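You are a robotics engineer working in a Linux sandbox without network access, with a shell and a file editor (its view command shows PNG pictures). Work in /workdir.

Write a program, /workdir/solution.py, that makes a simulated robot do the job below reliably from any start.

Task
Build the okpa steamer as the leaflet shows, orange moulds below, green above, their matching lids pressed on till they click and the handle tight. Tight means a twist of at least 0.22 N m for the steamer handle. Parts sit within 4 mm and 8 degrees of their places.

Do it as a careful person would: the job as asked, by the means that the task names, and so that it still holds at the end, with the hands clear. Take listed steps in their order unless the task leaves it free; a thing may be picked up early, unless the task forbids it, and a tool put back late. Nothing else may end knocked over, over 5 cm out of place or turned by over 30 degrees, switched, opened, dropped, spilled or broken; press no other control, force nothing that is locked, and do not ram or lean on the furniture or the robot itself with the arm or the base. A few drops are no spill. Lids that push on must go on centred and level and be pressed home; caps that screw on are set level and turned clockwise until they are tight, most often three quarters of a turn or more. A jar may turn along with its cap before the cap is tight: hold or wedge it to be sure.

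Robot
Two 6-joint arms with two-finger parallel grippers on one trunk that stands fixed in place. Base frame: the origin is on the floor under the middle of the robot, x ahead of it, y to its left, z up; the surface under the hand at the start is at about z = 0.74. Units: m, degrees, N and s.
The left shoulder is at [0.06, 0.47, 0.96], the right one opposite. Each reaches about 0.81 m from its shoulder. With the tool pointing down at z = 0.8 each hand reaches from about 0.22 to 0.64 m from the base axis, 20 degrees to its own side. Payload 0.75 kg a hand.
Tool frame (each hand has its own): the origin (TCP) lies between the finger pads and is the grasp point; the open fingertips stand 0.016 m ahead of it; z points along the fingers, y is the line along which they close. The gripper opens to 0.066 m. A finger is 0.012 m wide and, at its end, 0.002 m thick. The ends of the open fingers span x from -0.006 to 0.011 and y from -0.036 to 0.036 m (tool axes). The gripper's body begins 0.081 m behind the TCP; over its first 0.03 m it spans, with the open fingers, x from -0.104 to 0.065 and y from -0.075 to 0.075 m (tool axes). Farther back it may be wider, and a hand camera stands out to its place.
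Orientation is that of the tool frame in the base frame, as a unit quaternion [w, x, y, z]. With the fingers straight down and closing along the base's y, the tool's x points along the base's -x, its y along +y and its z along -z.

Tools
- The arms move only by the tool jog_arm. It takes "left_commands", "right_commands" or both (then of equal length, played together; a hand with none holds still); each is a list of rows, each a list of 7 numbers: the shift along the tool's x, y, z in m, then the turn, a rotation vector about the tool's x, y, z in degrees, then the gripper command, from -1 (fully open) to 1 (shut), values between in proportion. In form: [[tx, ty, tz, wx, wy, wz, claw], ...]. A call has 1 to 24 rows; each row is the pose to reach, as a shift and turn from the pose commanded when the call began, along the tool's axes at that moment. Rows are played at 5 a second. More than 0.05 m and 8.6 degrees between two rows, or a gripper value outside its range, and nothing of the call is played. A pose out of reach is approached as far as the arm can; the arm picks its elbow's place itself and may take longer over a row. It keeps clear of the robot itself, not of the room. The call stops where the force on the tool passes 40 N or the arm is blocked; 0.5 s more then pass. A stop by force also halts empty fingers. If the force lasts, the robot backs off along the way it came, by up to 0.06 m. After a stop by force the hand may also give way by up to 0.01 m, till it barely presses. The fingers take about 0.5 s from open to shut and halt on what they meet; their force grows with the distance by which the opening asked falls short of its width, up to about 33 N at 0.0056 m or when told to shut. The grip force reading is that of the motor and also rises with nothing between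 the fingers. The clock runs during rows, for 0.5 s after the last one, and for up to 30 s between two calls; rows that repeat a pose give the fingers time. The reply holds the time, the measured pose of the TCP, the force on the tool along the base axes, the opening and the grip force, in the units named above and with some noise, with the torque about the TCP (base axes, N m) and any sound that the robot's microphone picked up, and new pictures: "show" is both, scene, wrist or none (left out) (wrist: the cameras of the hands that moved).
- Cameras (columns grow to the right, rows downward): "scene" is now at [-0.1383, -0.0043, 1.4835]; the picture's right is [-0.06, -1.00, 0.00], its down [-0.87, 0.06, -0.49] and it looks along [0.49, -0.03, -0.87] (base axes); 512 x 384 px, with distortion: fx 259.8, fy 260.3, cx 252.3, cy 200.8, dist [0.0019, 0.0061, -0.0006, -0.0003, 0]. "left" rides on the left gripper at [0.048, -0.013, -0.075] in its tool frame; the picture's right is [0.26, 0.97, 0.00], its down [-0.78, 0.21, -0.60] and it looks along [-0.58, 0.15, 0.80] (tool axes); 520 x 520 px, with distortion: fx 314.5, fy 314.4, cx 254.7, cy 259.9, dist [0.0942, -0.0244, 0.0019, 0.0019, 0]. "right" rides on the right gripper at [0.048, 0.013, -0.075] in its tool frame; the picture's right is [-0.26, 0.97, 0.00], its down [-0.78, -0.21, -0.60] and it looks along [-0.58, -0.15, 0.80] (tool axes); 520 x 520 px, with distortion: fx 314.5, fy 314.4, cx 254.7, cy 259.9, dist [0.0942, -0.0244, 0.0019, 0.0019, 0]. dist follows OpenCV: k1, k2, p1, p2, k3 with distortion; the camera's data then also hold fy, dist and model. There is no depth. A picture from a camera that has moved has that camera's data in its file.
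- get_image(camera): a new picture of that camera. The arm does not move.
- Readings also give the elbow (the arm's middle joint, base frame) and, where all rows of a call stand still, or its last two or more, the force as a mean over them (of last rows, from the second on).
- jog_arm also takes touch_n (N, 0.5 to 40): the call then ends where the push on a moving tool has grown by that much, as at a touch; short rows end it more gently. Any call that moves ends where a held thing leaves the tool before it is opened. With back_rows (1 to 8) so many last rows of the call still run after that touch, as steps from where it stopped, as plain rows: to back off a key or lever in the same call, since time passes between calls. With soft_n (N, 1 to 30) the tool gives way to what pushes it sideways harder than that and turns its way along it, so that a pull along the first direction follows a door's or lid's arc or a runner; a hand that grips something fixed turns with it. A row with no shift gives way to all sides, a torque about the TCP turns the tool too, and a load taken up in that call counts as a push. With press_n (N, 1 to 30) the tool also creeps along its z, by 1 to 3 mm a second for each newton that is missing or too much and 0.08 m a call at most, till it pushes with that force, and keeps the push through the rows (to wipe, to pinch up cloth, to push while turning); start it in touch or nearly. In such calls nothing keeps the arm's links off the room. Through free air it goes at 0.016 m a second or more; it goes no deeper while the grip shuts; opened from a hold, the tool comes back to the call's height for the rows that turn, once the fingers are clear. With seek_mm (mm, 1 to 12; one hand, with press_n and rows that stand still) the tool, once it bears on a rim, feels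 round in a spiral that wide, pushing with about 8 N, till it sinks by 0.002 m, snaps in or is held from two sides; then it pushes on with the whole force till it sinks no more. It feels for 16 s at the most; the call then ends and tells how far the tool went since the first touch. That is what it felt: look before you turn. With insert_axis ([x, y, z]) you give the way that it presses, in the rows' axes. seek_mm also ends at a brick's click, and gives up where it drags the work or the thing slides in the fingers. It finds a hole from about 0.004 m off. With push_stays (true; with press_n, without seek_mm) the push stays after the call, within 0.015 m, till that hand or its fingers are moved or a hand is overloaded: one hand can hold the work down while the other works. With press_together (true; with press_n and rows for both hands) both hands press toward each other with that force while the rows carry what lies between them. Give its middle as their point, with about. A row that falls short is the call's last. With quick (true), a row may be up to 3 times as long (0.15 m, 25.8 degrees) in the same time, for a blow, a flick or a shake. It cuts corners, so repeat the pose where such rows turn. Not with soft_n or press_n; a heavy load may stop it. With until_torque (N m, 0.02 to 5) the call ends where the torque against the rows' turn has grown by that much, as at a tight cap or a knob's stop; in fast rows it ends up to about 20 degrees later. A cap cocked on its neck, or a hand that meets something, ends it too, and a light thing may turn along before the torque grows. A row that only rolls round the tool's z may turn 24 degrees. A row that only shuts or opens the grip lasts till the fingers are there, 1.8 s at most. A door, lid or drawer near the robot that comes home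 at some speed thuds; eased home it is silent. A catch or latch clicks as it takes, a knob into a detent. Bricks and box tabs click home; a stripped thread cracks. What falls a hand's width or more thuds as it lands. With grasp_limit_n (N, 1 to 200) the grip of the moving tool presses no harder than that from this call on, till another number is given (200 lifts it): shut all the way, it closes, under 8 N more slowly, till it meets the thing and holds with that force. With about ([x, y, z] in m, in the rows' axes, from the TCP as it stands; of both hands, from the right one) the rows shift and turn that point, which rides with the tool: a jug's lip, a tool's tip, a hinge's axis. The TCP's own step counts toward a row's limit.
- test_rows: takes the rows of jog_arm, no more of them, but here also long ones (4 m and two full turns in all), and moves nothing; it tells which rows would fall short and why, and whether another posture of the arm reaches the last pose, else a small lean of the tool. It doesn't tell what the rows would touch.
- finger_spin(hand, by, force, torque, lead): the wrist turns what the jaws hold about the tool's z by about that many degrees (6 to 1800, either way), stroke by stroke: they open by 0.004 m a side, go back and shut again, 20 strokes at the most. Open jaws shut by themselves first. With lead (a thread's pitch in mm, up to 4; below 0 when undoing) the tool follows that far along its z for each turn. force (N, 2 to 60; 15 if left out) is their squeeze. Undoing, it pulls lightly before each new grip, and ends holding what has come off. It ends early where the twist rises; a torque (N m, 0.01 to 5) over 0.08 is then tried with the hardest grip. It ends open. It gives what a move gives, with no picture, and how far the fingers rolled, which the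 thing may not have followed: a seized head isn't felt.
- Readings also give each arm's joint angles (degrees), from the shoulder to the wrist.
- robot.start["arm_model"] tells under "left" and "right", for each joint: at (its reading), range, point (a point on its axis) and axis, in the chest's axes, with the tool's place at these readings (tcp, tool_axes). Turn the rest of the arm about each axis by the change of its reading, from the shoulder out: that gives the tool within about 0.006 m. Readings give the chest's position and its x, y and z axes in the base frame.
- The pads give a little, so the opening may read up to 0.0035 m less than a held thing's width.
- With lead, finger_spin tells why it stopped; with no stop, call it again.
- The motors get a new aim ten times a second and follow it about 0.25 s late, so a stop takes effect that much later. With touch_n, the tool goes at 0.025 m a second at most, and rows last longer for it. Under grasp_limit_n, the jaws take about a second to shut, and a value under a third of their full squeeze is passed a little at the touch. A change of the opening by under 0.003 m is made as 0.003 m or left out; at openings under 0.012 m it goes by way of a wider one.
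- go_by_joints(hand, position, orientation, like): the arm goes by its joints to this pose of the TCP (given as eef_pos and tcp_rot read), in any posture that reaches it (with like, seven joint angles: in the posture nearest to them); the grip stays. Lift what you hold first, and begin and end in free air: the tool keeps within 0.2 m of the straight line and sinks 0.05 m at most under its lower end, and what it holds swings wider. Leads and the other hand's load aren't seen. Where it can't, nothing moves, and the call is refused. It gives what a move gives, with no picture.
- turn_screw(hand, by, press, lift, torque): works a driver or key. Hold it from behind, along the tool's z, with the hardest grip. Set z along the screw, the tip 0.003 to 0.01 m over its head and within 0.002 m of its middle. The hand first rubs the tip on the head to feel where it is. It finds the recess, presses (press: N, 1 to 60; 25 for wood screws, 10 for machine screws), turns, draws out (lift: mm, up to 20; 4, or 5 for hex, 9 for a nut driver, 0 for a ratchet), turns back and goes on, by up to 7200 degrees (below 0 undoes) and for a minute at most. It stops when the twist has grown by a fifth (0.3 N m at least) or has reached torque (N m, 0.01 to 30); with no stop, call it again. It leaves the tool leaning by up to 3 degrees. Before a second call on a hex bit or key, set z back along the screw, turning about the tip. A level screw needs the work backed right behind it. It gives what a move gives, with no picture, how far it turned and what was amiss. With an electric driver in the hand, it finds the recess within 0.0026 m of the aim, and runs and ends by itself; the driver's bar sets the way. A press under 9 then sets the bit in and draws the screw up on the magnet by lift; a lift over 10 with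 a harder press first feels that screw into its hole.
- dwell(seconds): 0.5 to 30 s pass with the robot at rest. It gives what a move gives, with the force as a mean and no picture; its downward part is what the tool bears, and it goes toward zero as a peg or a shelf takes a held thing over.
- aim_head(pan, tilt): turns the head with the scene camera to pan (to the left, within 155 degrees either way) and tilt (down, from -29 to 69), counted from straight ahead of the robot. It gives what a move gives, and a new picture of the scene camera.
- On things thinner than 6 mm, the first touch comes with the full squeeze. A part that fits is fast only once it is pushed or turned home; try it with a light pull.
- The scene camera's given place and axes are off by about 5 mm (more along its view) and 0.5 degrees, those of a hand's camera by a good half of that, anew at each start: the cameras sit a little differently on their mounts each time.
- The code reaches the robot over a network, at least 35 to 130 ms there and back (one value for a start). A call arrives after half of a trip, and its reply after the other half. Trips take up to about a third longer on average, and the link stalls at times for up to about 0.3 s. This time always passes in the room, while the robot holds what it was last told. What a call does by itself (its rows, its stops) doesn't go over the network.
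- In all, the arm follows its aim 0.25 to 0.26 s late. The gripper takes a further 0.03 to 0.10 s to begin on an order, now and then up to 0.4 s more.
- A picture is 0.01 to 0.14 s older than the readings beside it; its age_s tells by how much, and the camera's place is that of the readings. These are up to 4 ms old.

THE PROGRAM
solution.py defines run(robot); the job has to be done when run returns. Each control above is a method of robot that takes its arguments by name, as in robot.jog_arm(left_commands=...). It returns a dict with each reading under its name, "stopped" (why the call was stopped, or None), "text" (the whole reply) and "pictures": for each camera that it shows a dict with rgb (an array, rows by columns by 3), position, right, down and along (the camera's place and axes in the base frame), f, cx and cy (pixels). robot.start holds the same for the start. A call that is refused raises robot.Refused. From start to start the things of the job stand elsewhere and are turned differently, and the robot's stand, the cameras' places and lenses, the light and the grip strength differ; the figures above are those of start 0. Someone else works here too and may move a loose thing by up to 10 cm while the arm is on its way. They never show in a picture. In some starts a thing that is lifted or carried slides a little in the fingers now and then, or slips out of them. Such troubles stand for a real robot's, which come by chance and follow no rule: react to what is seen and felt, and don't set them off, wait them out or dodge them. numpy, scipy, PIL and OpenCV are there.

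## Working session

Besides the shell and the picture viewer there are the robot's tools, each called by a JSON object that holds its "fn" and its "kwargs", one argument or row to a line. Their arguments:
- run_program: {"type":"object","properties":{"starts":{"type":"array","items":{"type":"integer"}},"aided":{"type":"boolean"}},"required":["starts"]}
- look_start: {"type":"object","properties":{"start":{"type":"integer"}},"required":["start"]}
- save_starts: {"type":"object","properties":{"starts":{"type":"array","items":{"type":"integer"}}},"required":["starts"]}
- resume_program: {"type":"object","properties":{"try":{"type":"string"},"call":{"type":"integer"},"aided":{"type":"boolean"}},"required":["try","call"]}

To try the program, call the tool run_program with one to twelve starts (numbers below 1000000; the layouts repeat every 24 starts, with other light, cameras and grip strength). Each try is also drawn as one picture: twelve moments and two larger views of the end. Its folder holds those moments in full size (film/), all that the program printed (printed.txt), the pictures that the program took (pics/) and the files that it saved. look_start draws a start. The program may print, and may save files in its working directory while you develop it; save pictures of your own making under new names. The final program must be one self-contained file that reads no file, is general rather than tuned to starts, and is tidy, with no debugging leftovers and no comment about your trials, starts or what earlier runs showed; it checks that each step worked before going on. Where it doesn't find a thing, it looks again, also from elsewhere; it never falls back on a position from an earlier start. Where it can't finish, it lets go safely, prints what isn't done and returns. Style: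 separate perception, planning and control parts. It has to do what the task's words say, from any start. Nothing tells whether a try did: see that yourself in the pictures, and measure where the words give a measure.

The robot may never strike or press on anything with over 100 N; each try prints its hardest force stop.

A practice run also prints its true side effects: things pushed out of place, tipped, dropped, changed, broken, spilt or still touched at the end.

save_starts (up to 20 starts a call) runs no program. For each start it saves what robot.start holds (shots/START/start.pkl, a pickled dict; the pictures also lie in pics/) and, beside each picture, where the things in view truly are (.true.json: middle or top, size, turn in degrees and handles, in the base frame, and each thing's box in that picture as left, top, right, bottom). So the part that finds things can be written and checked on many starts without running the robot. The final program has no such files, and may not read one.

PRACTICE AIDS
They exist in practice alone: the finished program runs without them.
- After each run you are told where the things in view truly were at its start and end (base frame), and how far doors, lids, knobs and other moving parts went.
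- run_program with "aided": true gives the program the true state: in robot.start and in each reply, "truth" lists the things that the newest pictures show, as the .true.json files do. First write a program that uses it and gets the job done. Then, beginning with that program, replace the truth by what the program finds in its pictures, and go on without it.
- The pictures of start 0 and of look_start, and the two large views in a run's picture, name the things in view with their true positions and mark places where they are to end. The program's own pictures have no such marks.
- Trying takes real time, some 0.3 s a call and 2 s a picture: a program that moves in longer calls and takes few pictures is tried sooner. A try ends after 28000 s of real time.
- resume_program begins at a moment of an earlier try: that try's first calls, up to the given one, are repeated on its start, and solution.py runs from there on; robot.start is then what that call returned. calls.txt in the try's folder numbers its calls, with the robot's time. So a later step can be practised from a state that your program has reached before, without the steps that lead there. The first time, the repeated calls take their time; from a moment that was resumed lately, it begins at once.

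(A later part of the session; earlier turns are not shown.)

```bash
cd /workdir; ls; wc -l src/*
```

```text
build.py
dev.py
devwrap.py
ed.py
exp
lib.py
log.pkl
mkstate.py
old
pics
runs
sh.py
shots
solution.py
src
start0
sv.sh
t1.py
t10.py
t11.py
t12.py
t13.py
t14.py
t15.py
t16.py
t17.py
t18.py
t19.py
t2.py
t20.py
t21.py
t22.py
t23.py
t24.py
t25.py
t3.py
t4.py
t5.py
t6.py
t7.py
t8.py
t9.py
tmp
  338 src/10_geometry.py
  216 src/20_vision.py
  380 src/30_world.py
  121 src/40_planning.py
  218 src/50_transfer.py
  182 src/60_control.py
  398 src/70_skills.py
  134 src/80_job.py
 1987 total
```

```bash
cd /workdir; cat src/10_geometry*; cat src/30_world*
```

```text
"""Build the okpa steamer with two arms.

The file has five sections: geometry and models, perception, planning, control, and the job itself.
Lengths are in metres and angles in radians, except in the tables of part sizes (millimetres).
A pose is a 4 x 4 matrix.  A part's own frame has its origin in the middle of its bottom and z up its axis.
"""
import itertools
from functools import lru_cache

import cv2
import numpy as np
from scipy.spatial.transform import Rotation

# ======================================================================================================
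# Geometry and models
# ======================================================================================================

MM = 1e-3
DEG = np.pi / 180
UP = np.array([0.0, 0.0, 1.0])
TABLE = 0.74
TABLE_EDGE = 0.255
BOARD = 0.009
SIDES = ("left", "right")


def opposite(side):
    return SIDES[side == "left"]


def norm(v):
    return float(np.linalg.norm(v))


def unit(v):
    return v / np.maximum(np.linalg.norm(v, axis=-1, keepdims=True), 1e-12)


def wrap(angle, period=2 * np.pi):
    return (angle + period / 2) % period - period / 2


def skew(v):
    return np.array([[0, -v[2], v[1]], [v[2], 0, -v[0]], [-v[1], v[0], 0.0]])


def rot(vector):
    return cv2.Rodrigues(np.array(vector, float))[0]


def rotvec(R):
    return Rotation.from_matrix(R).as_rotvec()


def rot_y(a):
    c, s = np.cos(a), np.sin(a)
    return np.array([[c, 0, s], [0, 1.0, 0], [-s, 0, c]])


def rot_z(a):
    c, s = np.cos(a), np.sin(a)
    return np.array([[c, -s, 0], [s, c, 0], [0, 0, 1.0]])


def rot_between(a, b):
    """The smallest rotation that takes direction a to direction b."""
    axis = np.cross(a, b)
    angle = np.arctan2(norm(axis), a @ b)
    return rot(angle * unit(axis if norm(axis) > 1e-9 else np.cross(a, [0.6, 0.8, 0.1])))


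def pose(R=np.eye(3), p=(0, 0, 0)):
    T = np.eye(4)
    T[:3, :3], T[:3, 3] = R, p
    return T


def inverse(T):
    return pose(T[:3, :3].T, -T[:3, :3].T @ T[:3, 3])


def carry(T, points):
    return points @ T[:3, :3].T + T[:3, 3]


def nudge(T, step, turn=(0, 0, 0)):
    """T shifted, and turned about its own origin, both along the outer axes."""
    return pose(rot(turn) @ T[:3, :3], T[:3, 3] + step)


def difference(A, B):
    """The shift and turn that nudge B into A."""
    return np.r_[A[:3, 3] - B[:3, 3], rotvec(A[:3, :3] @ B[:3, :3].T)]


def blend(A, B, share):
    d = difference(B, A) * share
    return nudge(A, d[:3], d[3:])


def tilt_of(T):
    return float(np.arccos(np.clip(T[2, 2], -1, 1)))


def yaw_of(T):
    return float(np.arctan2(T[1, 0] - T[0, 1], T[0, 0] + T[1, 1]))


def spread(shift, turn):
    """A covariance for a pose from the deviations of its position and its orientation."""
    return np.diag(np.r_[np.ones(3) * shift, np.ones(3) * turn] ** 2)


def turned(covariance, R):
    B = np.kron(np.eye(2), R)
    return B @ covariance @ B.T


def lever(arm):
    """How a shift and turn of a body moves a point of it, at the end of this arm."""
    return np.block([[np.eye(3), -skew(arm)], [np.zeros((3, 3)), np.eye(3)]])


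def leaning(yaw, lean):
    """A tool that points down, leaning its fingers out toward yaw, and closes along the level."""
    return rot_z(yaw) @ rot_y(-lean) @ np.diag([-1.0, 1.0, -1.0])


# ---- The arms ----------------------------------------------------------------------------------------

SHOULDER = {"left": np.array([0.06, 0.47, 0.96]), "right": np.array([0.06, -0.47, 0.96])}
UPPER_ARM = np.array([0.06, 0.0, 0.3])
UPPER_LENGTH, UPPER_BEND = np.hypot(0.06, 0.3), np.arctan2(0.06, 0.3)
FOREARM, HAND = 0.3, 0.2
JOINT_LOW = np.array([-170, -60, 28, -165, 6, -171]) * DEG
JOINT_HIGH = np.array([170, 67, 152, 165, 122, 171]) * DEG
JOINT_SIGNS = {"left": np.array([-1, 1, 1, -1, 1, -1]), "right": np.ones(6)}


def forward(side, q):
    """The tool's pose at the joint angles q, and each joint's axis and a point on it."""
    R0 = rot_z(q[0])
    R1 = R0 @ rot_y(q[1])
    R2 = R1 @ rot_y(q[2])
    R3 = R2 @ rot_z(q[3])
    R5 = R3 @ rot_y(q[4]) @ rot_z(q[5])
    shoulder = SHOULDER[side]
    elbow = shoulder + R1 @ UPPER_ARM
    wrist = elbow + FOREARM * R2[:, 2]
    axes = np.array([UP, R0[:, 1], R0[:, 1], R2[:, 2], R3[:, 1], R5[:, 2]])
    return pose(R5, wrist + HAND * R5[:, 2]), axes, np.array([shoulder, shoulder, elbow, wrist, wrist, wrist])


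def jacobian(side, q, point):
    """How each joint shifts and turns a point that rides with the tool."""
    _, axes, points = forward(side, q)
    return np.vstack([np.cross(axes, point - points).T, axes.T])


def backward(side, T):
    """The joint angles, elbow up, that put the tool at T; None beyond the reach."""
    v = T[:3, 3] - HAND * T[:3, 2] - SHOULDER[side]
    c = (v @ v - UPPER_LENGTH ** 2 - FOREARM ** 2) / (2 * UPPER_LENGTH * FOREARM)
    if abs(c) > 1:
        return None
    bend = np.arccos(c)
    q0 = np.arctan2(v[1], v[0])
    q1 = np.arctan2(np.hypot(v[0], v[1]), v[2]) - UPPER_BEND
    q1 -= np.arctan2(FOREARM * np.sin(bend), UPPER_LENGTH + FOREARM * c)
    q2 = bend + UPPER_BEND
    M = (rot_z(q0) @ rot_y(q1 + q2)).T @ T[:3, :3]
    return np.array([q0, q1, q2, np.arctan2(M[1, 2], M[0, 2]), np.arccos(np.clip(M[2, 2], -1, 1)),
                     np.arctan2(M[2, 1], -M[2, 0])])


def read_joints(side, reply):
    """Joint angles from a reply, refined by its finer reading of the tool's pose."""
    q = np.delete(reply[side + "_joint angles"], 2) * JOINT_SIGNS[side] * DEG
    w, x, y, z = reply[side + "_tcp_rot"]
    read = pose(Rotation.from_quat([x, y, z, w]).as_matrix(), reply[side + "_eef_pos"])
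    weight = np.array([10, 10, 10, 1, 1, 1.0])
    A = np.vstack([jacobian(side, q, read[:3, 3]) * weight[:, None], np.eye(6)])
    b = np.r_[difference(read, forward(side, q)[0]) * weight, np.zeros(6)]
    return q + np.linalg.lstsq(A, b, rcond=None)[0]


# ---- The gripper -------------------------------------------------------------------------------------

FULL_OPENING = 0.066
CAMERA_MOUNT = {"left": pose(rot(np.array([-31.11, -24.0, 72.5]) * DEG), (0.0482, -0.0128, -0.0746)),
                "right": pose(rot(np.array([-25.64, -33.38, 100.87]) * DEG), (0.0482, 0.0128, -0.0746))}
# Blocks between two rectangles (z, x from, x to, y from, y to); a finger's y counts from its pad.
FINGER = ((16, -1.33, 8.66, 0.04, 1.69), (-45, -22.96, 20.77, 5.94, 28.53))
KNUCKLE = ((-38, -21, 26, 1, 27), (-78, -21, 26, 1, 27))
BODY = [((-77, -19, 19, -78, 78), (-102, -19, 19, -78, 78)),  # the fingers' rail
        ((-100, -32, 32, -42, 42), (-230, -36, 36, -46, 46)),  # motor and wrist
        ((-88, -105, -20, -23, 23), (-135, -105, -20, -23, 23))]  # the block on its back
CAMERA_CASE = ((-70, 30, 63, 0, 26), (-100, 20, 66, 0, 26))
PAD = np.array([0.0035, 0.0, 0.010])  # the middle of the pads' tips, where things are held


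def block(near, far, side=1, gap=0.0):
    corners = [(x, side * (y + gap / MM / 2), z) for z, x0, x1, y0, y1 in (near, far)
               for x, y in ((x0, y0), (x1, y0), (x1, y1), (x0, y1))]
    return np.array(corners) * MM


def finger_blocks(opening):
    return [block(*shape, side, opening) for shape in (FINGER, KNUCKLE) for side in (1, -1)]


def hand_blocks(side, opening):
    return finger_blocks(opening) + [block(*b) for b in BODY] + [block(*CAMERA_CASE, 1 if side == "right" else -1)]


# ---- The parts ---------------------------------------------------------------------------------------

def surface_points(outline, spacing=0.008):
    points = []
    for a, b in zip(outline[:-1], outline[1:]):
        for r, h in np.linspace(a, b, int(norm(b - a) / spacing) + 1, endpoint=False):
            angles = np.linspace(0, 2 * np.pi, int(2 * np.pi * r / max(spacing, r / 6)) + 4, endpoint=False)
            points.append(np.column_stack([r * np.cos(angles), r * np.sin(angles), h + 0 * angles]))
    points = np.vstack(points)
    return points[np.unique(np.round(points / (0.5 * spacing)), axis=0, return_index=True)[1]]


class Shape:
    """A turned part.  Of its outline (radius, height), some corners show as rings and some walls as limbs."""

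    def __init__(self, outline, rings, walls, holes=()):
        self.outline = np.array(outline, float) * MM
        self.rings, self.walls = rings, walls
        self.holes = np.array(holes).reshape(-1, 2) * MM
        self.radius, self.height = self.outline.max(axis=0)
        self.middle, self.surface = UP * self.height / 2, surface_points(self.outline)
        self.size = np.hypot(self.radius, self.height / 2)
        (r0, h0), (r1, h1) = self.outline[:-1].T, self.outline[1:].T
        h1 = np.where(h1 == h0, h0 + 1e-5, h1)
        self.slope = (r1 - r0) / (h1 - h0)
        self.base, self.low, self.high = r0 - self.slope * h0, np.minimum(h0, h1), np.maximum(h0, h1)

    def depth(self, eye, rays):
        """How far each ray from the eye goes till it meets the part."""
        start, rise = self.base + self.slope * eye[2], self.slope * rays[:, 2:]
        a = (rays[:, :2] ** 2).sum(axis=1, keepdims=True) - rise ** 2
        b = rays[:, :2] @ eye[:2, None] - start * rise
        square = b * b - a * (eye[:2] @ eye[:2] - start ** 2)
        root = np.sqrt(np.maximum(square, 0))
        t = np.stack([-b - root, -b + root]) / np.where(a == 0, 1e-12, a)
        h = eye[2] + t * rays[:, 2:]
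        hit = (square > 0) & (t > 0) & (h >= self.low) & (h <= self.high)
        for x, y in self.holes:
            hit &= np.hypot(eye[0] + t * rays[:, :1] - x, eye[1] + t * rays[:, 1:2] - y) > HOLE_RADIUS
        return np.where(hit, t, np.inf).min(axis=(0, 2))

    def contour(self, eye, step):
        """Points on the edges that the eye sees, their tangents, and on which side (if any) the part ends."""
        circles = [(0, 0, *self.outline[i]) for i in self.rings]
        circles += [(x, y, HOLE_RADIUS, PLATE) for x, y in self.holes]
        points, tangents = [], []
        for x, y, r, h in circles:
            a = np.linspace(0, 2 * np.pi, int(np.clip(2 * np.pi * r / step, 6, 110)), endpoint=False)
            points.append(np.column_stack([x + r * np.cos(a), y + r * np.sin(a), h + 0 * a]))
            tangents.append(np.column_stack([-np.sin(a), np.cos(a), 0 * a]))
        for i in self.walls:
            cosine = (self.base[i] + self.slope[i] * eye[2]) / max(np.hypot(*eye[:2]), 1e-9)
            count = int(np.clip(round((self.high[i] - self.low[i]) / step), 1, 30))
            h = self.low[i] + (np.arange(count) + 0.5) / count * (self.high[i] - self.low[i])
            r = self.base[i] + self.slope[i] * h
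            for sign in (1, -1) if abs(cosine) < 1 else ():
                a = np.arctan2(eye[1], eye[0]) + sign * np.arccos(cosine)
                points.append(np.column_stack([r * np.cos(a), r * np.sin(a), h]))
                tangents.append(np.tile([self.slope[i] * np.cos(a), self.slope[i] * np.sin(a), 1], (count, 1)))
        points, tangents = np.vstack(points), unit(np.vstack(tangents))
        sight = points - eye
        aside = 0.2 * MM * unit(np.cross(sight, tangents))
        beyond = self.depth(eye, unit(np.vstack([sight + aside, sight - aside]))).reshape(2, -1)
        seen = beyond.max(axis=0) > np.linalg.norm(sight, axis=1) - 1.2 * MM
        outward = np.isinf(beyond[0]) * 1.0 - np.isinf(beyond[1])
        return points[seen], tangents[seen], outward[seen]


class Fingers:
    """The two fingers as a shape that can be fitted to a picture."""

    def __init__(self, opening):
        self.blocks = finger_blocks(opening)[:2]
        self.middle, self.size = np.zeros(3), 0.1

    def contour(self, eye, step):
        points, tangents, outward = [], [], []
        for corners in self.blocks:
            sight = (corners - eye) @ rot_between(UP, unit(corners.mean(axis=0) - eye))
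            hull = cv2.convexHull((sight[:, :2] / sight[:, 2:]).astype(np.float32), returnPoints=False)[:, 0]
            for a, b in np.sort([hull, np.roll(hull, 1)], axis=0).T:
                if a < 4:
                    share = np.linspace(0.3, 0.7, 3) if b < 4 else np.linspace(0.03, 0.7, 20)
                    edge = corners[b] - corners[a]
                    side = np.cross(corners[a] - eye, edge) @ (corners[a] - corners.mean(axis=0))
                    points += list(corners[a] + share[:, None] * edge)
                    tangents += [unit(edge)] * len(share)
                    outward += [np.sign(side)] * len(share)
        return np.array(points), np.array(tangents), np.array(outward)


HOLE_RADIUS, HOLE_CIRCLE, PLATE = 0.0257, 0.06, 0.0016
COLLAR, BEAD, PLUG = 0.034, 0.0219, 0.0068  # the heights at which the foot bears, and a mould and a lid rest
THREAD = 0.0065  # how far the handle is screwed down
FOOT = Shape([(0, 150), (3, 150), (3.75, 149), (3.75, 132), (4.9, 128.5), (4.9, 32), (13, 32), (13, 5.6),
              (88, 3.6), (88, 0), (0, 0)], rings=[1, 6, 7, 8], walls=[2, 4, 6])
TIER = Shape([(5.35, 0), (5.35, 25), (13, 25), (13, 1.6), (95, 1.6), (95, 0), (5.35, 0)], rings=[1, 2, 3, 4],
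             walls=[2], holes=[rot_z(k * 120 * DEG)[:2, 0] * HOLE_CIRCLE / MM for k in range(3)])
MOULD = Shape([(0, 3), (18.8, 3), (24.2, 23.9), (24.2, 48), (27.05, 48), (27.05, 22.9), (28.5, 22.9),
               (28.5, 21.9), (23.5, 21.9), (21.3, 0), (0, 0)], rings=[3, 4, 6, 7, 9], walls=[4, 8])
LID = Shape([(0, 24), (8, 24), (9, 23), (8, 11), (28, 9.8), (28, 6.8), (24, 6.8), (20, 0), (0, 0)],
            rings=[2, 3, 4, 5, 7], walls=[2, 6])
SPACER = Shape([(5.3, 0), (5.3, 50), (11, 50), (11, 0), (5.3, 0)], rings=[0, 1, 2, 3], walls=[2])
HANDLE = Shape([(0, 68.6), (13.6, 68.6), (17.5, 64.7), (17.5, 50.6), (11.3, 44.7), (8.4, 44.7), (11.5, 22.4),
                (11.5, 0), (0, 0)], rings=[1, 2, 3, 7], walls=[1, 2, 3, 5, 6])

# Each kind of part: its shape, the tint that sets it off from its background, and how many there are.
KINDS = {"foot": (FOOT, None, 1), "tier": (TIER, None, 2),
         "orange mould": (MOULD, "orange", 3), "green mould": (MOULD, "green", 3),
         "orange lid": (LID, "orange", 3), "green lid": (LID, "green", 3),
         "handle": (HANDLE, "dark", 1), "spacer": (SPACER, None, 1)}


def spun_like(shape, T, like):
    """T turned about its own axis, as far as the shape looks the same, to lie nearest to like."""
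    angle = yaw_of(inverse(T) @ like)
    if len(shape.holes):
        angle -= wrap(angle, 120 * DEG)
    return T @ pose(rot_z(angle))


def lowest(shape, T):
    return float(carry(T, shape.surface)[:, 2].min())

def resting_poses(shape, fallen=False):
    """How a shape may rest about the origin of a level top: as it was laid out, or else after a fall."""
    def lying(height, slope, count):
        return [pose(rot_z(2 * np.pi * k / count), UP * height) @ pose(rot_y(np.pi / 2 - slope * DEG))
                @ pose(p=-shape.middle) for k in range(count)]

    if shape is TIER:
        return [pose(rot_z(k * 15 * DEG)) for k in range(8)]
    if shape is HANDLE:
        return [pose()] if fallen else lying(0.0157, 7.3, 14)
    if not fallen or shape is FOOT:
< truncated lines 351-403 >
...ape is TIER:
        return spread((0.012, 0.012, 0.003), (1.5 * DEG, 1.5 * DEG, 6 * DEG))
    if shape is SPACER and tilt_of(T) < 45 * DEG:
        return spread((0.012, 0.012, 0.005), 2 * DEG)
    return spread((0.012, 0.012, 0.005), 11 * DEG)


class Part:
    """A part of the steamer.  Its local pose is in the base frame, or in the tool's frame while it is held."""

    def __init__(self, kind, index):
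        self.kind, self.index = kind, index
        self.shape, self.tint, _ = KINDS[kind]
        self.local = self.holder = self.bearer = None
        self.confirmed = self.built = False

    @property
    def known(self):
        return self.local is not None

    @property
    def T(self):
        return self.holder.now @ self.local if self.holder else self.local

    @property
    def middle(self):
        return carry(self.T, self.shape.middle)


class Mounting:
    """How an arm differs from its readings: joint offsets, the seat of its base, the seat of its camera."""

    def __init__(self, side, index):
        self.side, self.index = side, index
        self.offsets, self.base, self.camera = np.zeros(6), pose(p=SHOULDER[side]), CAMERA_MOUNT[side]
        self.frame = pose()
        self.q, self.width = np.zeros(6), FULL_OPENING

    def read(self, reply):
        self.q, self.width = read_joints(self.side, reply), reply[self.side + "_grip_width"]

    @property
    def now(self):
        return self.tool(self.q)

    def correct(self, change):
        self.offsets = self.offsets + change[:6]
        self.base = nudge(self.base, change[6:9], change[9:12])
        self.camera = nudge(self.camera, change[12:15], change[15:])
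        self.frame = self.base @ pose(p=-SHOULDER[self.side])

    def tool(self, q):
        return self.frame @ forward(self.side, q + self.offsets)[0]

    def joints(self, T):
        """The readings at which the tool truly is at T; None where the arm cannot go."""
        q = backward(self.side, inverse(self.frame) @ T)
        if q is not None:
            q = q - self.offsets
            if np.all(q > JOINT_LOW) and np.all(q < JOINT_HIGH):
                return q
        return None

    def sensitivity(self, q, point):
        """How a point that rides with the camera moves with each of the eighteen errors."""
        tool = self.tool(q)
        eye = (tool @ self.camera)[:3, 3]
        return np.hstack([jacobian(self.side, q + self.offsets, point), lever(point - self.base[:3, 3]),
                          lever(point - eye) @ np.kron(np.eye(2), tool[:3, :3])])


class World:
    """The poses of the parts and the errors of both arms, kept together in one Kalman filter."""

    FIRST_DOUBT = np.r_[np.array([1.2, 0.7, 0.7, 2.5, 2.5, 2.5]) * DEG, [3 * MM] * 3, [0.4 * DEG] * 3,
                        [0.4 * MM] * 3, [0.15 * DEG] * 3]
    GRIP_DOUBT = spread(np.array([2.5, 0.7, 2.5]) * MM, np.array([1.5, 5, 1.5]) * DEG)
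    GOOD_FIT = 0.55

    def __init__(self):
        self.mountings = {side: Mounting(side, np.arange(18) + 18 * k) for k, side in enumerate(SIDES)}
        kinds = [kind for kind, (_, _, count) in KINDS.items() for _ in range(count)]
        self.parts = [Part(kind, np.arange(6) + 36 + 6 * k) for k, kind in enumerate(kinds)]
        self.foot = self.parts[0]
        self.P = np.diag(np.r_[self.FIRST_DOUBT, self.FIRST_DOUBT, np.ones(6 * len(kinds))] ** 2)

    def read(self, reply):
        for mounting in self.mountings.values():
            mounting.read(reply)

    def known(self):
        return [part for part in self.parts if part.known]

    def lying_about(self):
        return [part for part in self.known() if not part.holder]

    def built(self):
        return [part for part in self.parts if part.built]

    def missing(self, kind):
        return [part for part in self.parts if part.kind == kind and not part.known]

    def put(self, part, local, doubt):
        """Start a part's estimate afresh."""
        part.local = local
        self.P[part.index, :] = self.P[:, part.index] = 0
        self.P[np.ix_(part.index, part.index)] = doubt

    def forget(self, part):
        part.local, part.holder, part.confirmed, part.built = None, None, False, False

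    def loosen(self, parts, doubt):
        """Allow for a movement of these parts as one body, about the origin of the first."""
        G = np.zeros((len(self.P), 6))
        for part in parts:
            G[part.index] = lever(part.local[:3, 3] - parts[0].local[:3, 3])
        self.P += G @ doubt @ G.T

    def unsettle(self):
        """Allow for what a touch does to the steamer: it shifts, its tiers rock and its moulds slide."""
        leeway = {FOOT: spread(np.array([1, 1, 0]) * MM, np.array([0, 0, 1]) * DEG),
                  TIER: spread(0.15 * MM, np.array([0.7, 0.7, 1.2]) * DEG), MOULD: spread(0.5 * MM, 0.4 * DEG)}
        for part in self.built():
            if part.shape in leeway:
                self.loosen(self.with_load(part), leeway[part.shape])

    def with_load(self, part):
        return [part] + [above for other in self.built() if other.bearer is part for above in self.with_load(other)]

    def build_in(self, part, bearer, T, play):
        """A part has gone into its seat at T, which ties it to its bearer."""
        H = self.dependence(part) - lever(T[:3, 3] - bearer.T[:3, 3]) @ self.dependence(bearer)
        noise = spread(np.array([play, play, MM]), np.array([1.5, 1.5, 60]) * DEG)
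        self.update(part, H, difference(spun_like(part.shape, T, part.T), part.T), noise)
        part.built, part.bearer = True, bearer

    def take(self, part, mounting, height):
        """The jaws have shut on a part at this height on its axis, and have centred it between them."""
        grip = inverse(mounting.now) @ part.T
        held = carry(grip, UP * height) * [1, 0, 1]
        R = rot_between(grip[:3, 2], unit(grip[:3, 2] * [1, 0, 1])) @ grip[:3, :3]
        spin = np.outer(np.r_[0, 0, 0, R[:, 2]], np.r_[0, 0, 0, R[:, 2]]) * (3 * DEG) ** 2
        G = lever(-R[:, 2] * height)
        self.put(part, pose(R, held - R[:, 2] * height), G @ self.GRIP_DOUBT @ G.T + spin)
        part.holder = mounting

    def let_go(self, part):
        F = np.eye(len(self.P))
        F[part.index] = self.dependence(part)
        self.P = F @ self.P @ F.T
        part.local, part.holder = part.T, None

    def dependence(self, part):
        """How a part's pose in the base frame moves with the filter's state."""
        H = np.zeros((6, len(self.P)))
        H[:, part.index] = np.eye(6)
        if part.holder:
            H[:, part.index] = np.kron(np.eye(2), part.holder.now[:3, :3])
            H[:, part.holder.index[:12]] = part.holder.sensitivity(part.holder.q, part.T[:3, 3])[:, :12]
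        return H

    def update(self, part, H, miss, noise):
        """Take in a measurement.  A part that is only a guess so far changes nothing but itself."""
        gain = np.linalg.solve(H @ self.P @ H.T + noise, H @ self.P).T
        if not part.confirmed:
            gain *= np.isin(np.arange(len(gain)), part.index)[:, None]
        change, kept = gain @ miss, np.eye(len(gain)) - gain @ H
        self.P = kept @ self.P @ kept.T + gain @ noise @ gain.T
        for mounting in self.mountings.values():
            mounting.correct(change[mounting.index])
        for other in self.known():
            other.local = nudge(other.local, *change[other.index].reshape(2, 3))

    def in_the_way(self, camera, part=None):
        back = inverse(camera)
        return [(other.shape, back @ other.T, bool(part and part.tint and part.tint == other.tint))
                for other in self.known() if other is not part]

    def observe(self, shot, parts):
        """Fit these parts in a hand camera's picture.  Tells of each that should show whether it did."""
        index = shot.mounting.index
        self.P[index, index] += (0.015 * self.FIRST_DOUBT) ** 2
        shown = {part: self.observe_part(shot, part) for part in parts}
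        return {part: seen for part, seen in shown.items() if seen is not None}

    def observe_part(self, shot, part):
        """Only a clear fit from close by may show a loose part far from where it is expected."""
        camera, shape = shot.camera, part.shape
        expected = inverse(camera) @ part.T
        middle = carry(expected, shape.middle)
        if norm(middle) > 0.55 or np.abs(middle[:2]).max() > 0.85 * middle[2] + shape.size:
            return None
        others = self.in_the_way(camera, part)
        *_, outward, share = shot.outline(shape, expected, others)
        if share < (0.2 if part.confirmed else 0.45) or len(outward) < 15:
            return None
        H = self.dependence(part)
        H[:, shot.mounting.index] -= shot.mounting.sensitivity(shot.q, part.T[:3, 3])
        doubt = H @ self.P @ H.T
        may_jump = part.confirmed and not part.built and norm(middle) < 0.26 and share > 0.4
        options = [(0, None, None, 0, 0)]
        for more in (0, resting_doubt(shape, part.T) + spread(0, 4 * DEG))[:1 + may_jump]:
            if max(option[0] for option in options) < 0.72:
                for fit in shot.locate(shape, part.tint, expected, turned(doubt + more, camera[:3, :3].T), others):
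                    miss, noise = fit.measurement(shape, camera, part.T)
                    surprise = miss @ np.linalg.solve(doubt + noise, miss)
                    needed = self.GOOD_FIT + (surprise > 30) * (0.1 if may_jump else 1)
                    note('cand',part.kind,fit.quality,fit.share,share,miss,surprise)
                    if fit.quality > needed and fit.share > 0.6 * share:
                        merit = fit.quality * min(fit.share / share, 1) ** 0.2 - 0.003 * min(surprise, 30)
                        options.append((merit, miss, noise, surprise, fit.quality))
        _, miss, noise, surprise, quality = max(options, key=lambda option: option[0])
        if miss is None:
            return False if share > 0.5 else None
        note('fit',shot.mounting.side,part.index[0],part.kind,bool(part.holder),quality,share,miss,surprise)
        if surprise > 30:
            self.loosen([part], spread(2 * norm(miss[:3]), 2 * norm(miss[3:])))
        self.update(part, H, miss, noise)
        return True

    def is_free(self, shape, T):
        return all(gap(shape, T, other.shape, other.T) > 0.75 * (shape.radius + other.shape.radius)
                   for other in self.lying_about())

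    def spot(self, picture, kinds):
        """Search the scene camera's picture for large parts whose place is not known."""
        view, camera = View(picture), stated_camera(picture)
        for kind in filter(self.missing, kinds):
            shape = KINDS[kind][0]
            for score, T in scan(view, camera, kind, resting_poses(shape)):
                if score > 0.55 and self.missing(kind) and self.is_free(shape, T):
                    part = self.missing(kind)[0]
                    self.put(part, T, resting_doubt(shape, T))
                    part.confirmed = True

    def search(self, shots, kinds, fallen=False):
        """Search pictures of the hands' cameras for missing parts.  Other pictures must bear a find out."""
        for kind in kinds:
            shape, tried = KINDS[kind][0], []
            for shot in shots:
                if not self.missing(kind):
                    break
                camera = shot.camera
                for score, T in scan(shot, camera, kind, resting_poses(shape, fallen), self.in_the_way(camera)):
                    new = all(gap(shape, T, shape, other) > 0.01 or score > best + 0.05 for best, other in tried)
                    if score > 0.5 and new and self.missing(kind) and self.is_free(shape, T):
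                        tried.append((score, T))
                        self.try_out(self.missing(kind)[0], T, score, [shot] + [s for s in shots if s is not shot])

    def follow_steamer(self, shots):
        """Search pictures for the steamer's top tier, or its bare foot, and move all its parts along."""
        steamer = self.built()
        top = max((part for part in steamer if part.shape in (FOOT, TIER)), key=lambda part: part.T[2, 3])
        for shot in shots:
            for _, T in scan(shot, shot.camera, top.kind, resting_poses(top.shape), level=top.T[2, 3]):
                if gap(top.shape, T, top.shape, top.T) < 0.16:
                    before = [part.local for part in steamer]
                    shift = pose(rot_z(yaw_of(spun_like(top.shape, T, top.T))), np.r_[T[:2, 3], top.T[2, 3]])
                    shift = shift @ inverse(pose(rot_z(yaw_of(top.T)), top.T[:3, 3]))
                    for part in steamer:
                        part.local = shift @ part.local
                    self.loosen(steamer, spread((0.008, 0.008, 0), (0, 0, 4 * DEG)))
                    votes = [vote for other in shots for vote in self.observe(other, steamer).values()]
                    if sum(votes) >= max(2, 0.6 * len(votes)):
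                        return True
                    for part, local in zip(steamer, before):
                        part.local = local
        return False

    def try_out(self, part, T, score, shots):
        self.put(part, T, resting_doubt(part.shape, T))
        votes = []
        for shot in shots:
            votes += self.observe(shot, [part]).values()
            if votes.count(False) > 1 + votes.count(True):
                break
        rests = -0.006 < lowest(part.shape, part.T) - TABLE < BOARD + 0.006
        part.confirmed = rests and sum(votes) >= max(1 if score > 0.75 else 2, 0.6 * len(votes))
        if not part.confirmed:
            self.forget(part)


class Shot(View):
    """A picture that a hand's camera has just taken, with the hands blanked out."""

    def __init__(self, world, side, picture):
        super().__init__(picture)
        self.mounting = world.mountings[side]
        self.q = self.mounting.q
        for hand in world.mountings.values():
            for corners in finger_blocks(hand.width) if hand.side == side else hand_blocks(hand.side, hand.width):
                self.hide(carry(inverse(self.camera) @ hand.now, corners))

    @property
    def camera(self):
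        return self.mounting.tool(self.q) @ self.mounting.camera


def stated_camera(picture):
    U, _, V = np.linalg.svd(np.column_stack([picture["right"], picture["down"], picture["along"]]))
    return pose(U @ V, picture["position"])



class Tabletop(View):
    """The scene camera's picture, asked where the table is bare and flat."""

    def __init__(self, picture):
        super().__init__(picture)
        self.back = inverse(stated_camera(picture))
        gx, gy = gradients(cv2.GaussianBlur(np.log(self.rgb + 14), (0, 0), 1.0))
        self.steps = np.sqrt((gx * gx + gy * gy).sum(axis=2))

    def bare(self, point, radius):
        patch = point + surface_points(np.array([[0, 0], [radius + 0.015, 0]]), 0.004)
        return np.percentile(sample(self.steps, self.project(carry(self.back, patch))[None]), 97) < 0.04
```

```bash
cd /workdir; tail -12 src/10_geometry.py; head -50 src/30_world.py; cat src/40_planning.py
```

```text
def spun_like(shape, T, like):
    """T turned about its own axis, as far as the shape looks the same, to lie nearest to like."""
    angle = yaw_of(inverse(T) @ like)
    if len(shape.holes):
        angle -= wrap(angle, 120 * DEG)
    return T @ pose(rot_z(angle))


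def lowest(shape, T):
    return float(carry(T, shape.surface)[:, 2].min())

def resting_poses(shape, fallen=False):
    """How a shape may rest about the origin of a level top: as it was laid out, or else after a fall."""
    def lying(height, slope, count):
        return [pose(rot_z(2 * np.pi * k / count), UP * height) @ pose(rot_y(np.pi / 2 - slope * DEG))
                @ pose(p=-shape.middle) for k in range(count)]

    if shape is TIER:
        return [pose(rot_z(k * 15 * DEG)) for k in range(8)]
    if shape is HANDLE:
        return [pose()] if fallen else lying(0.0157, 7.3, 14)
    if not fallen or shape is FOOT:
        return [pose()]
    if shape is SPACER:
        return lying(shape.radius, 0, 16)[:8]
    if shape is MOULD:
        return lying(0.028, 0, 10) + [pose(rot_y(np.pi), UP * shape.height)]
    return lying(0.015, -55, 8)


def scan(view, camera, kind, rests, others=(), level=TABLE + BOARD / 2):
    """All the places at a level where this kind of part seems to rest: (score, pose), best first."""
    shape, tint, _ = KINDS[kind]
    back, spacing, found = inverse(camera), 0.07, []
    faint = 0.12 + np.median(view.tints[tint]) if tint else 0
    for x in np.arange(0.25, 0.76, spacing):
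        for y in np.arange(-0.70, 0.71, spacing):
            middle = carry(back, np.array([x, y, level + 0.015]))
            u, reach = view.project(middle), int(0.62 * spacing * view.focal[0] / norm(middle))
            column, row = np.maximum(u - reach, 0).astype(int)
            window = np.s_[row:max(int(u[1]) + reach, 0), column:max(int(u[0]) + reach, 0)]
            tinted = view.free[window] > 0
            if tint:
                tinted &= view.tints[tint][window] > faint
            if not 0.05 < middle[2] or reach > 90 or reach < 26 * (shape.size < 0.03) or not tinted.any():
                continue
            tries = [(*view.slide(shape, tint, back @ pose(p=(x, y, level)) @ rest, reach), rest) for rest in rests]
            score, T, rest = max(tries, key=lambda t: t[0])
            sight = carry(camera @ T, shape.middle) - camera[:3, 3]
            offset = carry(rest, shape.middle)
            place = camera[:3, 3] + sight * (level + offset[2] - camera[2, 3]) / sight[2] - offset
            if score > 0.12 and 0.2 < place[0] < 0.78:
                found.append((score, pose(p=place) @ rest))
    best, rated = [], []
    for _, T in sorted(found, key=lambda f: -f[0]):
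        if len(best) < 10 and all(gap(shape, T, shape, other) > shape.radius for other in best):
            best.append(T)
    for T in best:
        score, slid = view.slide(shape, tint, back @ T, 4)
        fit = view.fit(shape, tint, slid, turned(resting_doubt(shape, T), back[:3, :3]), (4, 3, 2, 2), others)

# ======================================================================================================
# Planning
# ======================================================================================================

class Room:
    """Tells how near a hand, and what it holds, comes to the table, the parts and the other hand."""

    FACES = np.array([[0, 1, 2], [4, 5, 6], [0, 1, 4], [1, 2, 5], [2, 3, 6], [3, 0, 7]])
    BETWEEN_HANDS = 0.025

    def __init__(self, world, side, opening, without=(), load=None, floor=TABLE + BOARD, other_hand=()):
        things = np.vstack([carry(part.T, part.shape.surface) for part in world.lying_about() if part not in without]
                           + [np.zeros((1, 3))])
        corners = np.array(hand_blocks(opposite(side), FULL_OPENING))
        hand = np.unique(((corners[:, None] + corners[:, :, None]) / 2).reshape(-1, 3), axis=0)
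        self.points = np.vstack([things] + [carry(T, hand) for T in other_hand])
        self.margins = np.where(np.arange(len(self.points)) < len(things), 0, self.BETWEEN_HANDS)
        blocks = np.array(hand_blocks(side, opening))
        a, b, c = blocks[:, self.FACES].transpose(2, 0, 1, 3)
        normals = unit(np.cross(b - a, c - a))
        normals *= np.sign((normals * (a - blocks.mean(axis=1, keepdims=True))).sum(axis=2, keepdims=True))
        self.normals, self.levels = normals.reshape(-1, 3), (normals * a).sum(axis=2).ravel()
        self.corners, self.load = blocks.reshape(-1, 3), load
        self.floors = np.where(self.corners[:, 2] > 0, floor, TABLE + BOARD)

    def clearance(self, T):
        nearest = min((carry(T, self.corners)[:, 2] - self.floors).min(), 0.05)
        local = carry(inverse(T), self.points)
        close = (np.abs(local - [-0.02, 0, -0.105]) - [0.125, 0.115, 0.16]).max(axis=1) < self.margins
        if close.any():
            outside = (local[close] @ self.normals.T - self.levels).reshape(close.sum(), -1, len(self.FACES))
            nearest = min(nearest, (outside.max(axis=2).min(axis=1) - self.margins[close]).min())
        if self.load:
            shape, grip = self.load.shape, self.load.local
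            x, y, z = (carry(inverse(grip), local) - shape.middle).T
            outside = np.maximum(np.hypot(x, y) - shape.radius, np.abs(z) - shape.height / 2) - self.margins
            nearest = min(nearest, outside.min(), lowest(shape, T @ grip) - TABLE - BOARD)
        return nearest


def backed(T, distance):
    return T @ pose(p=-UP * distance)


def raised(T, height):
    return nudge(T, UP * height)


def joint_path(start, end, share=1.0):
    """Steps in joint space that suit the arm's speed and the limits on a row."""
    turn = np.abs(end - start)
    count = int(max(turn.max() / (4.6 * DEG), turn[:3].sum() / (3.6 * DEG), turn.sum() / (9 * DEG)) / share) + 1
    return list(np.linspace(start, end, count + 1)[1:])


def straight_path(mounting, start, end, step):
    d = difference(end, start)
    count = int(max(norm(d[:3]) / step, norm(d[3:]) / (300 * DEG * step), 0)) + 1
    path = [mounting.joints(blend(start, end, (k + 1) / count)) for k in range(count)]
    return None if any(q is None for q in path) else path


def route(mounting, room, start, end):
    """The lowest way between two postures that keeps clear, else the clearest: (clearance lacking, legs)."""
    ends = [mounting.tool(q) for q in (start, end)]
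    slack = [room.clearance(T) - 3 * MM for T in ends]

    def over(q, T, height):
        inward = unit((SHOULDER[mounting.side] - T[:3, 3]) * [1, 1, 0])
        lifted = (mounting.joints(nudge(T, UP * max(height - T[2, 3], 0) + inward * pull))
                  for pull in (0, 0.02, 0.05, 0.1))
        return next((found for found in lifted if found is not None), q)

    def shortfall(q):
        T = mounting.tool(q)
        wanted = min(0.022, *(s + 0.15 * norm((T - end)[:3, 3]) for s, end in zip(slack, ends)))
        return wanted - room.clearance(T)

    options = []
    for height in TABLE + np.array([0, 0.09, 0.12, 0.15, 0.18, 0.21, 0.24, 0.28, 0.33]):
        stops = [start, over(start, ends[0], height), over(end, ends[1], height), end]
        legs = [(a, b) for a, b in zip(stops, stops[1:]) if np.abs(a - b).max() > 1e-6] or [(start, end)]
        worst = max(shortfall(q) for a, b in legs for q in joint_path(a, b, 0.5))
        options.append((worst, [joint_path(a, b) for a, b in legs]))
        if worst <= 0:
            break
    return min(options, key=lambda option: option[0])


def strain(q):
    """How awkward a posture is: stretched out, with a straight wrist, or twisted."""
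    if q is None:
        return np.inf
    q = q / DEG
    return ((max(60 - q[2], 0) / 20) ** 2 + (max(22 - q[4], 0) / 10) ** 2
            + (q[3] / 90) ** 2 + (q[5] / 150) ** 2 + (max(q[2] - 138, 0) / 8) ** 2
            + (max(q[4] - 110, 0) / 8) ** 2)


def viewpoint(mounting, room, point, distance, yaw, lean):
    """A posture from which the hand's camera sees the point just below the fingertips."""
    sight = mounting.camera[:3, :3] @ unit(np.array([0, -0.3, 1]))
    options = []
    for turn, tip, farther in itertools.product(np.arange(-60, 61, 15) * DEG, np.arange(-30, 31, 10) * DEG,
                                                (0, 0.04, 0.08, 0.13)):
        R = leaning(yaw + turn, lean + tip)
        T = pose(R, point - R @ (mounting.camera[:3, 3] + sight * (distance + farther)))
        q = mounting.joints(T)
        options.append((0.3 * strain(q) + (turn / 0.5) ** 2 + (tip / 0.35) ** 2 + 8 * farther, T, q))
    for cost, T, q in sorted(options, key=lambda option: option[0]):
        if q is not None and room.clearance(T) > 0.03:
            return q
    return None


def bearing(side, point):
    """The yaw from an arm's shoulder to a point."""
    x, y, _ = point - SHOULDER[side]
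    return np.arctan2(y, x)
```

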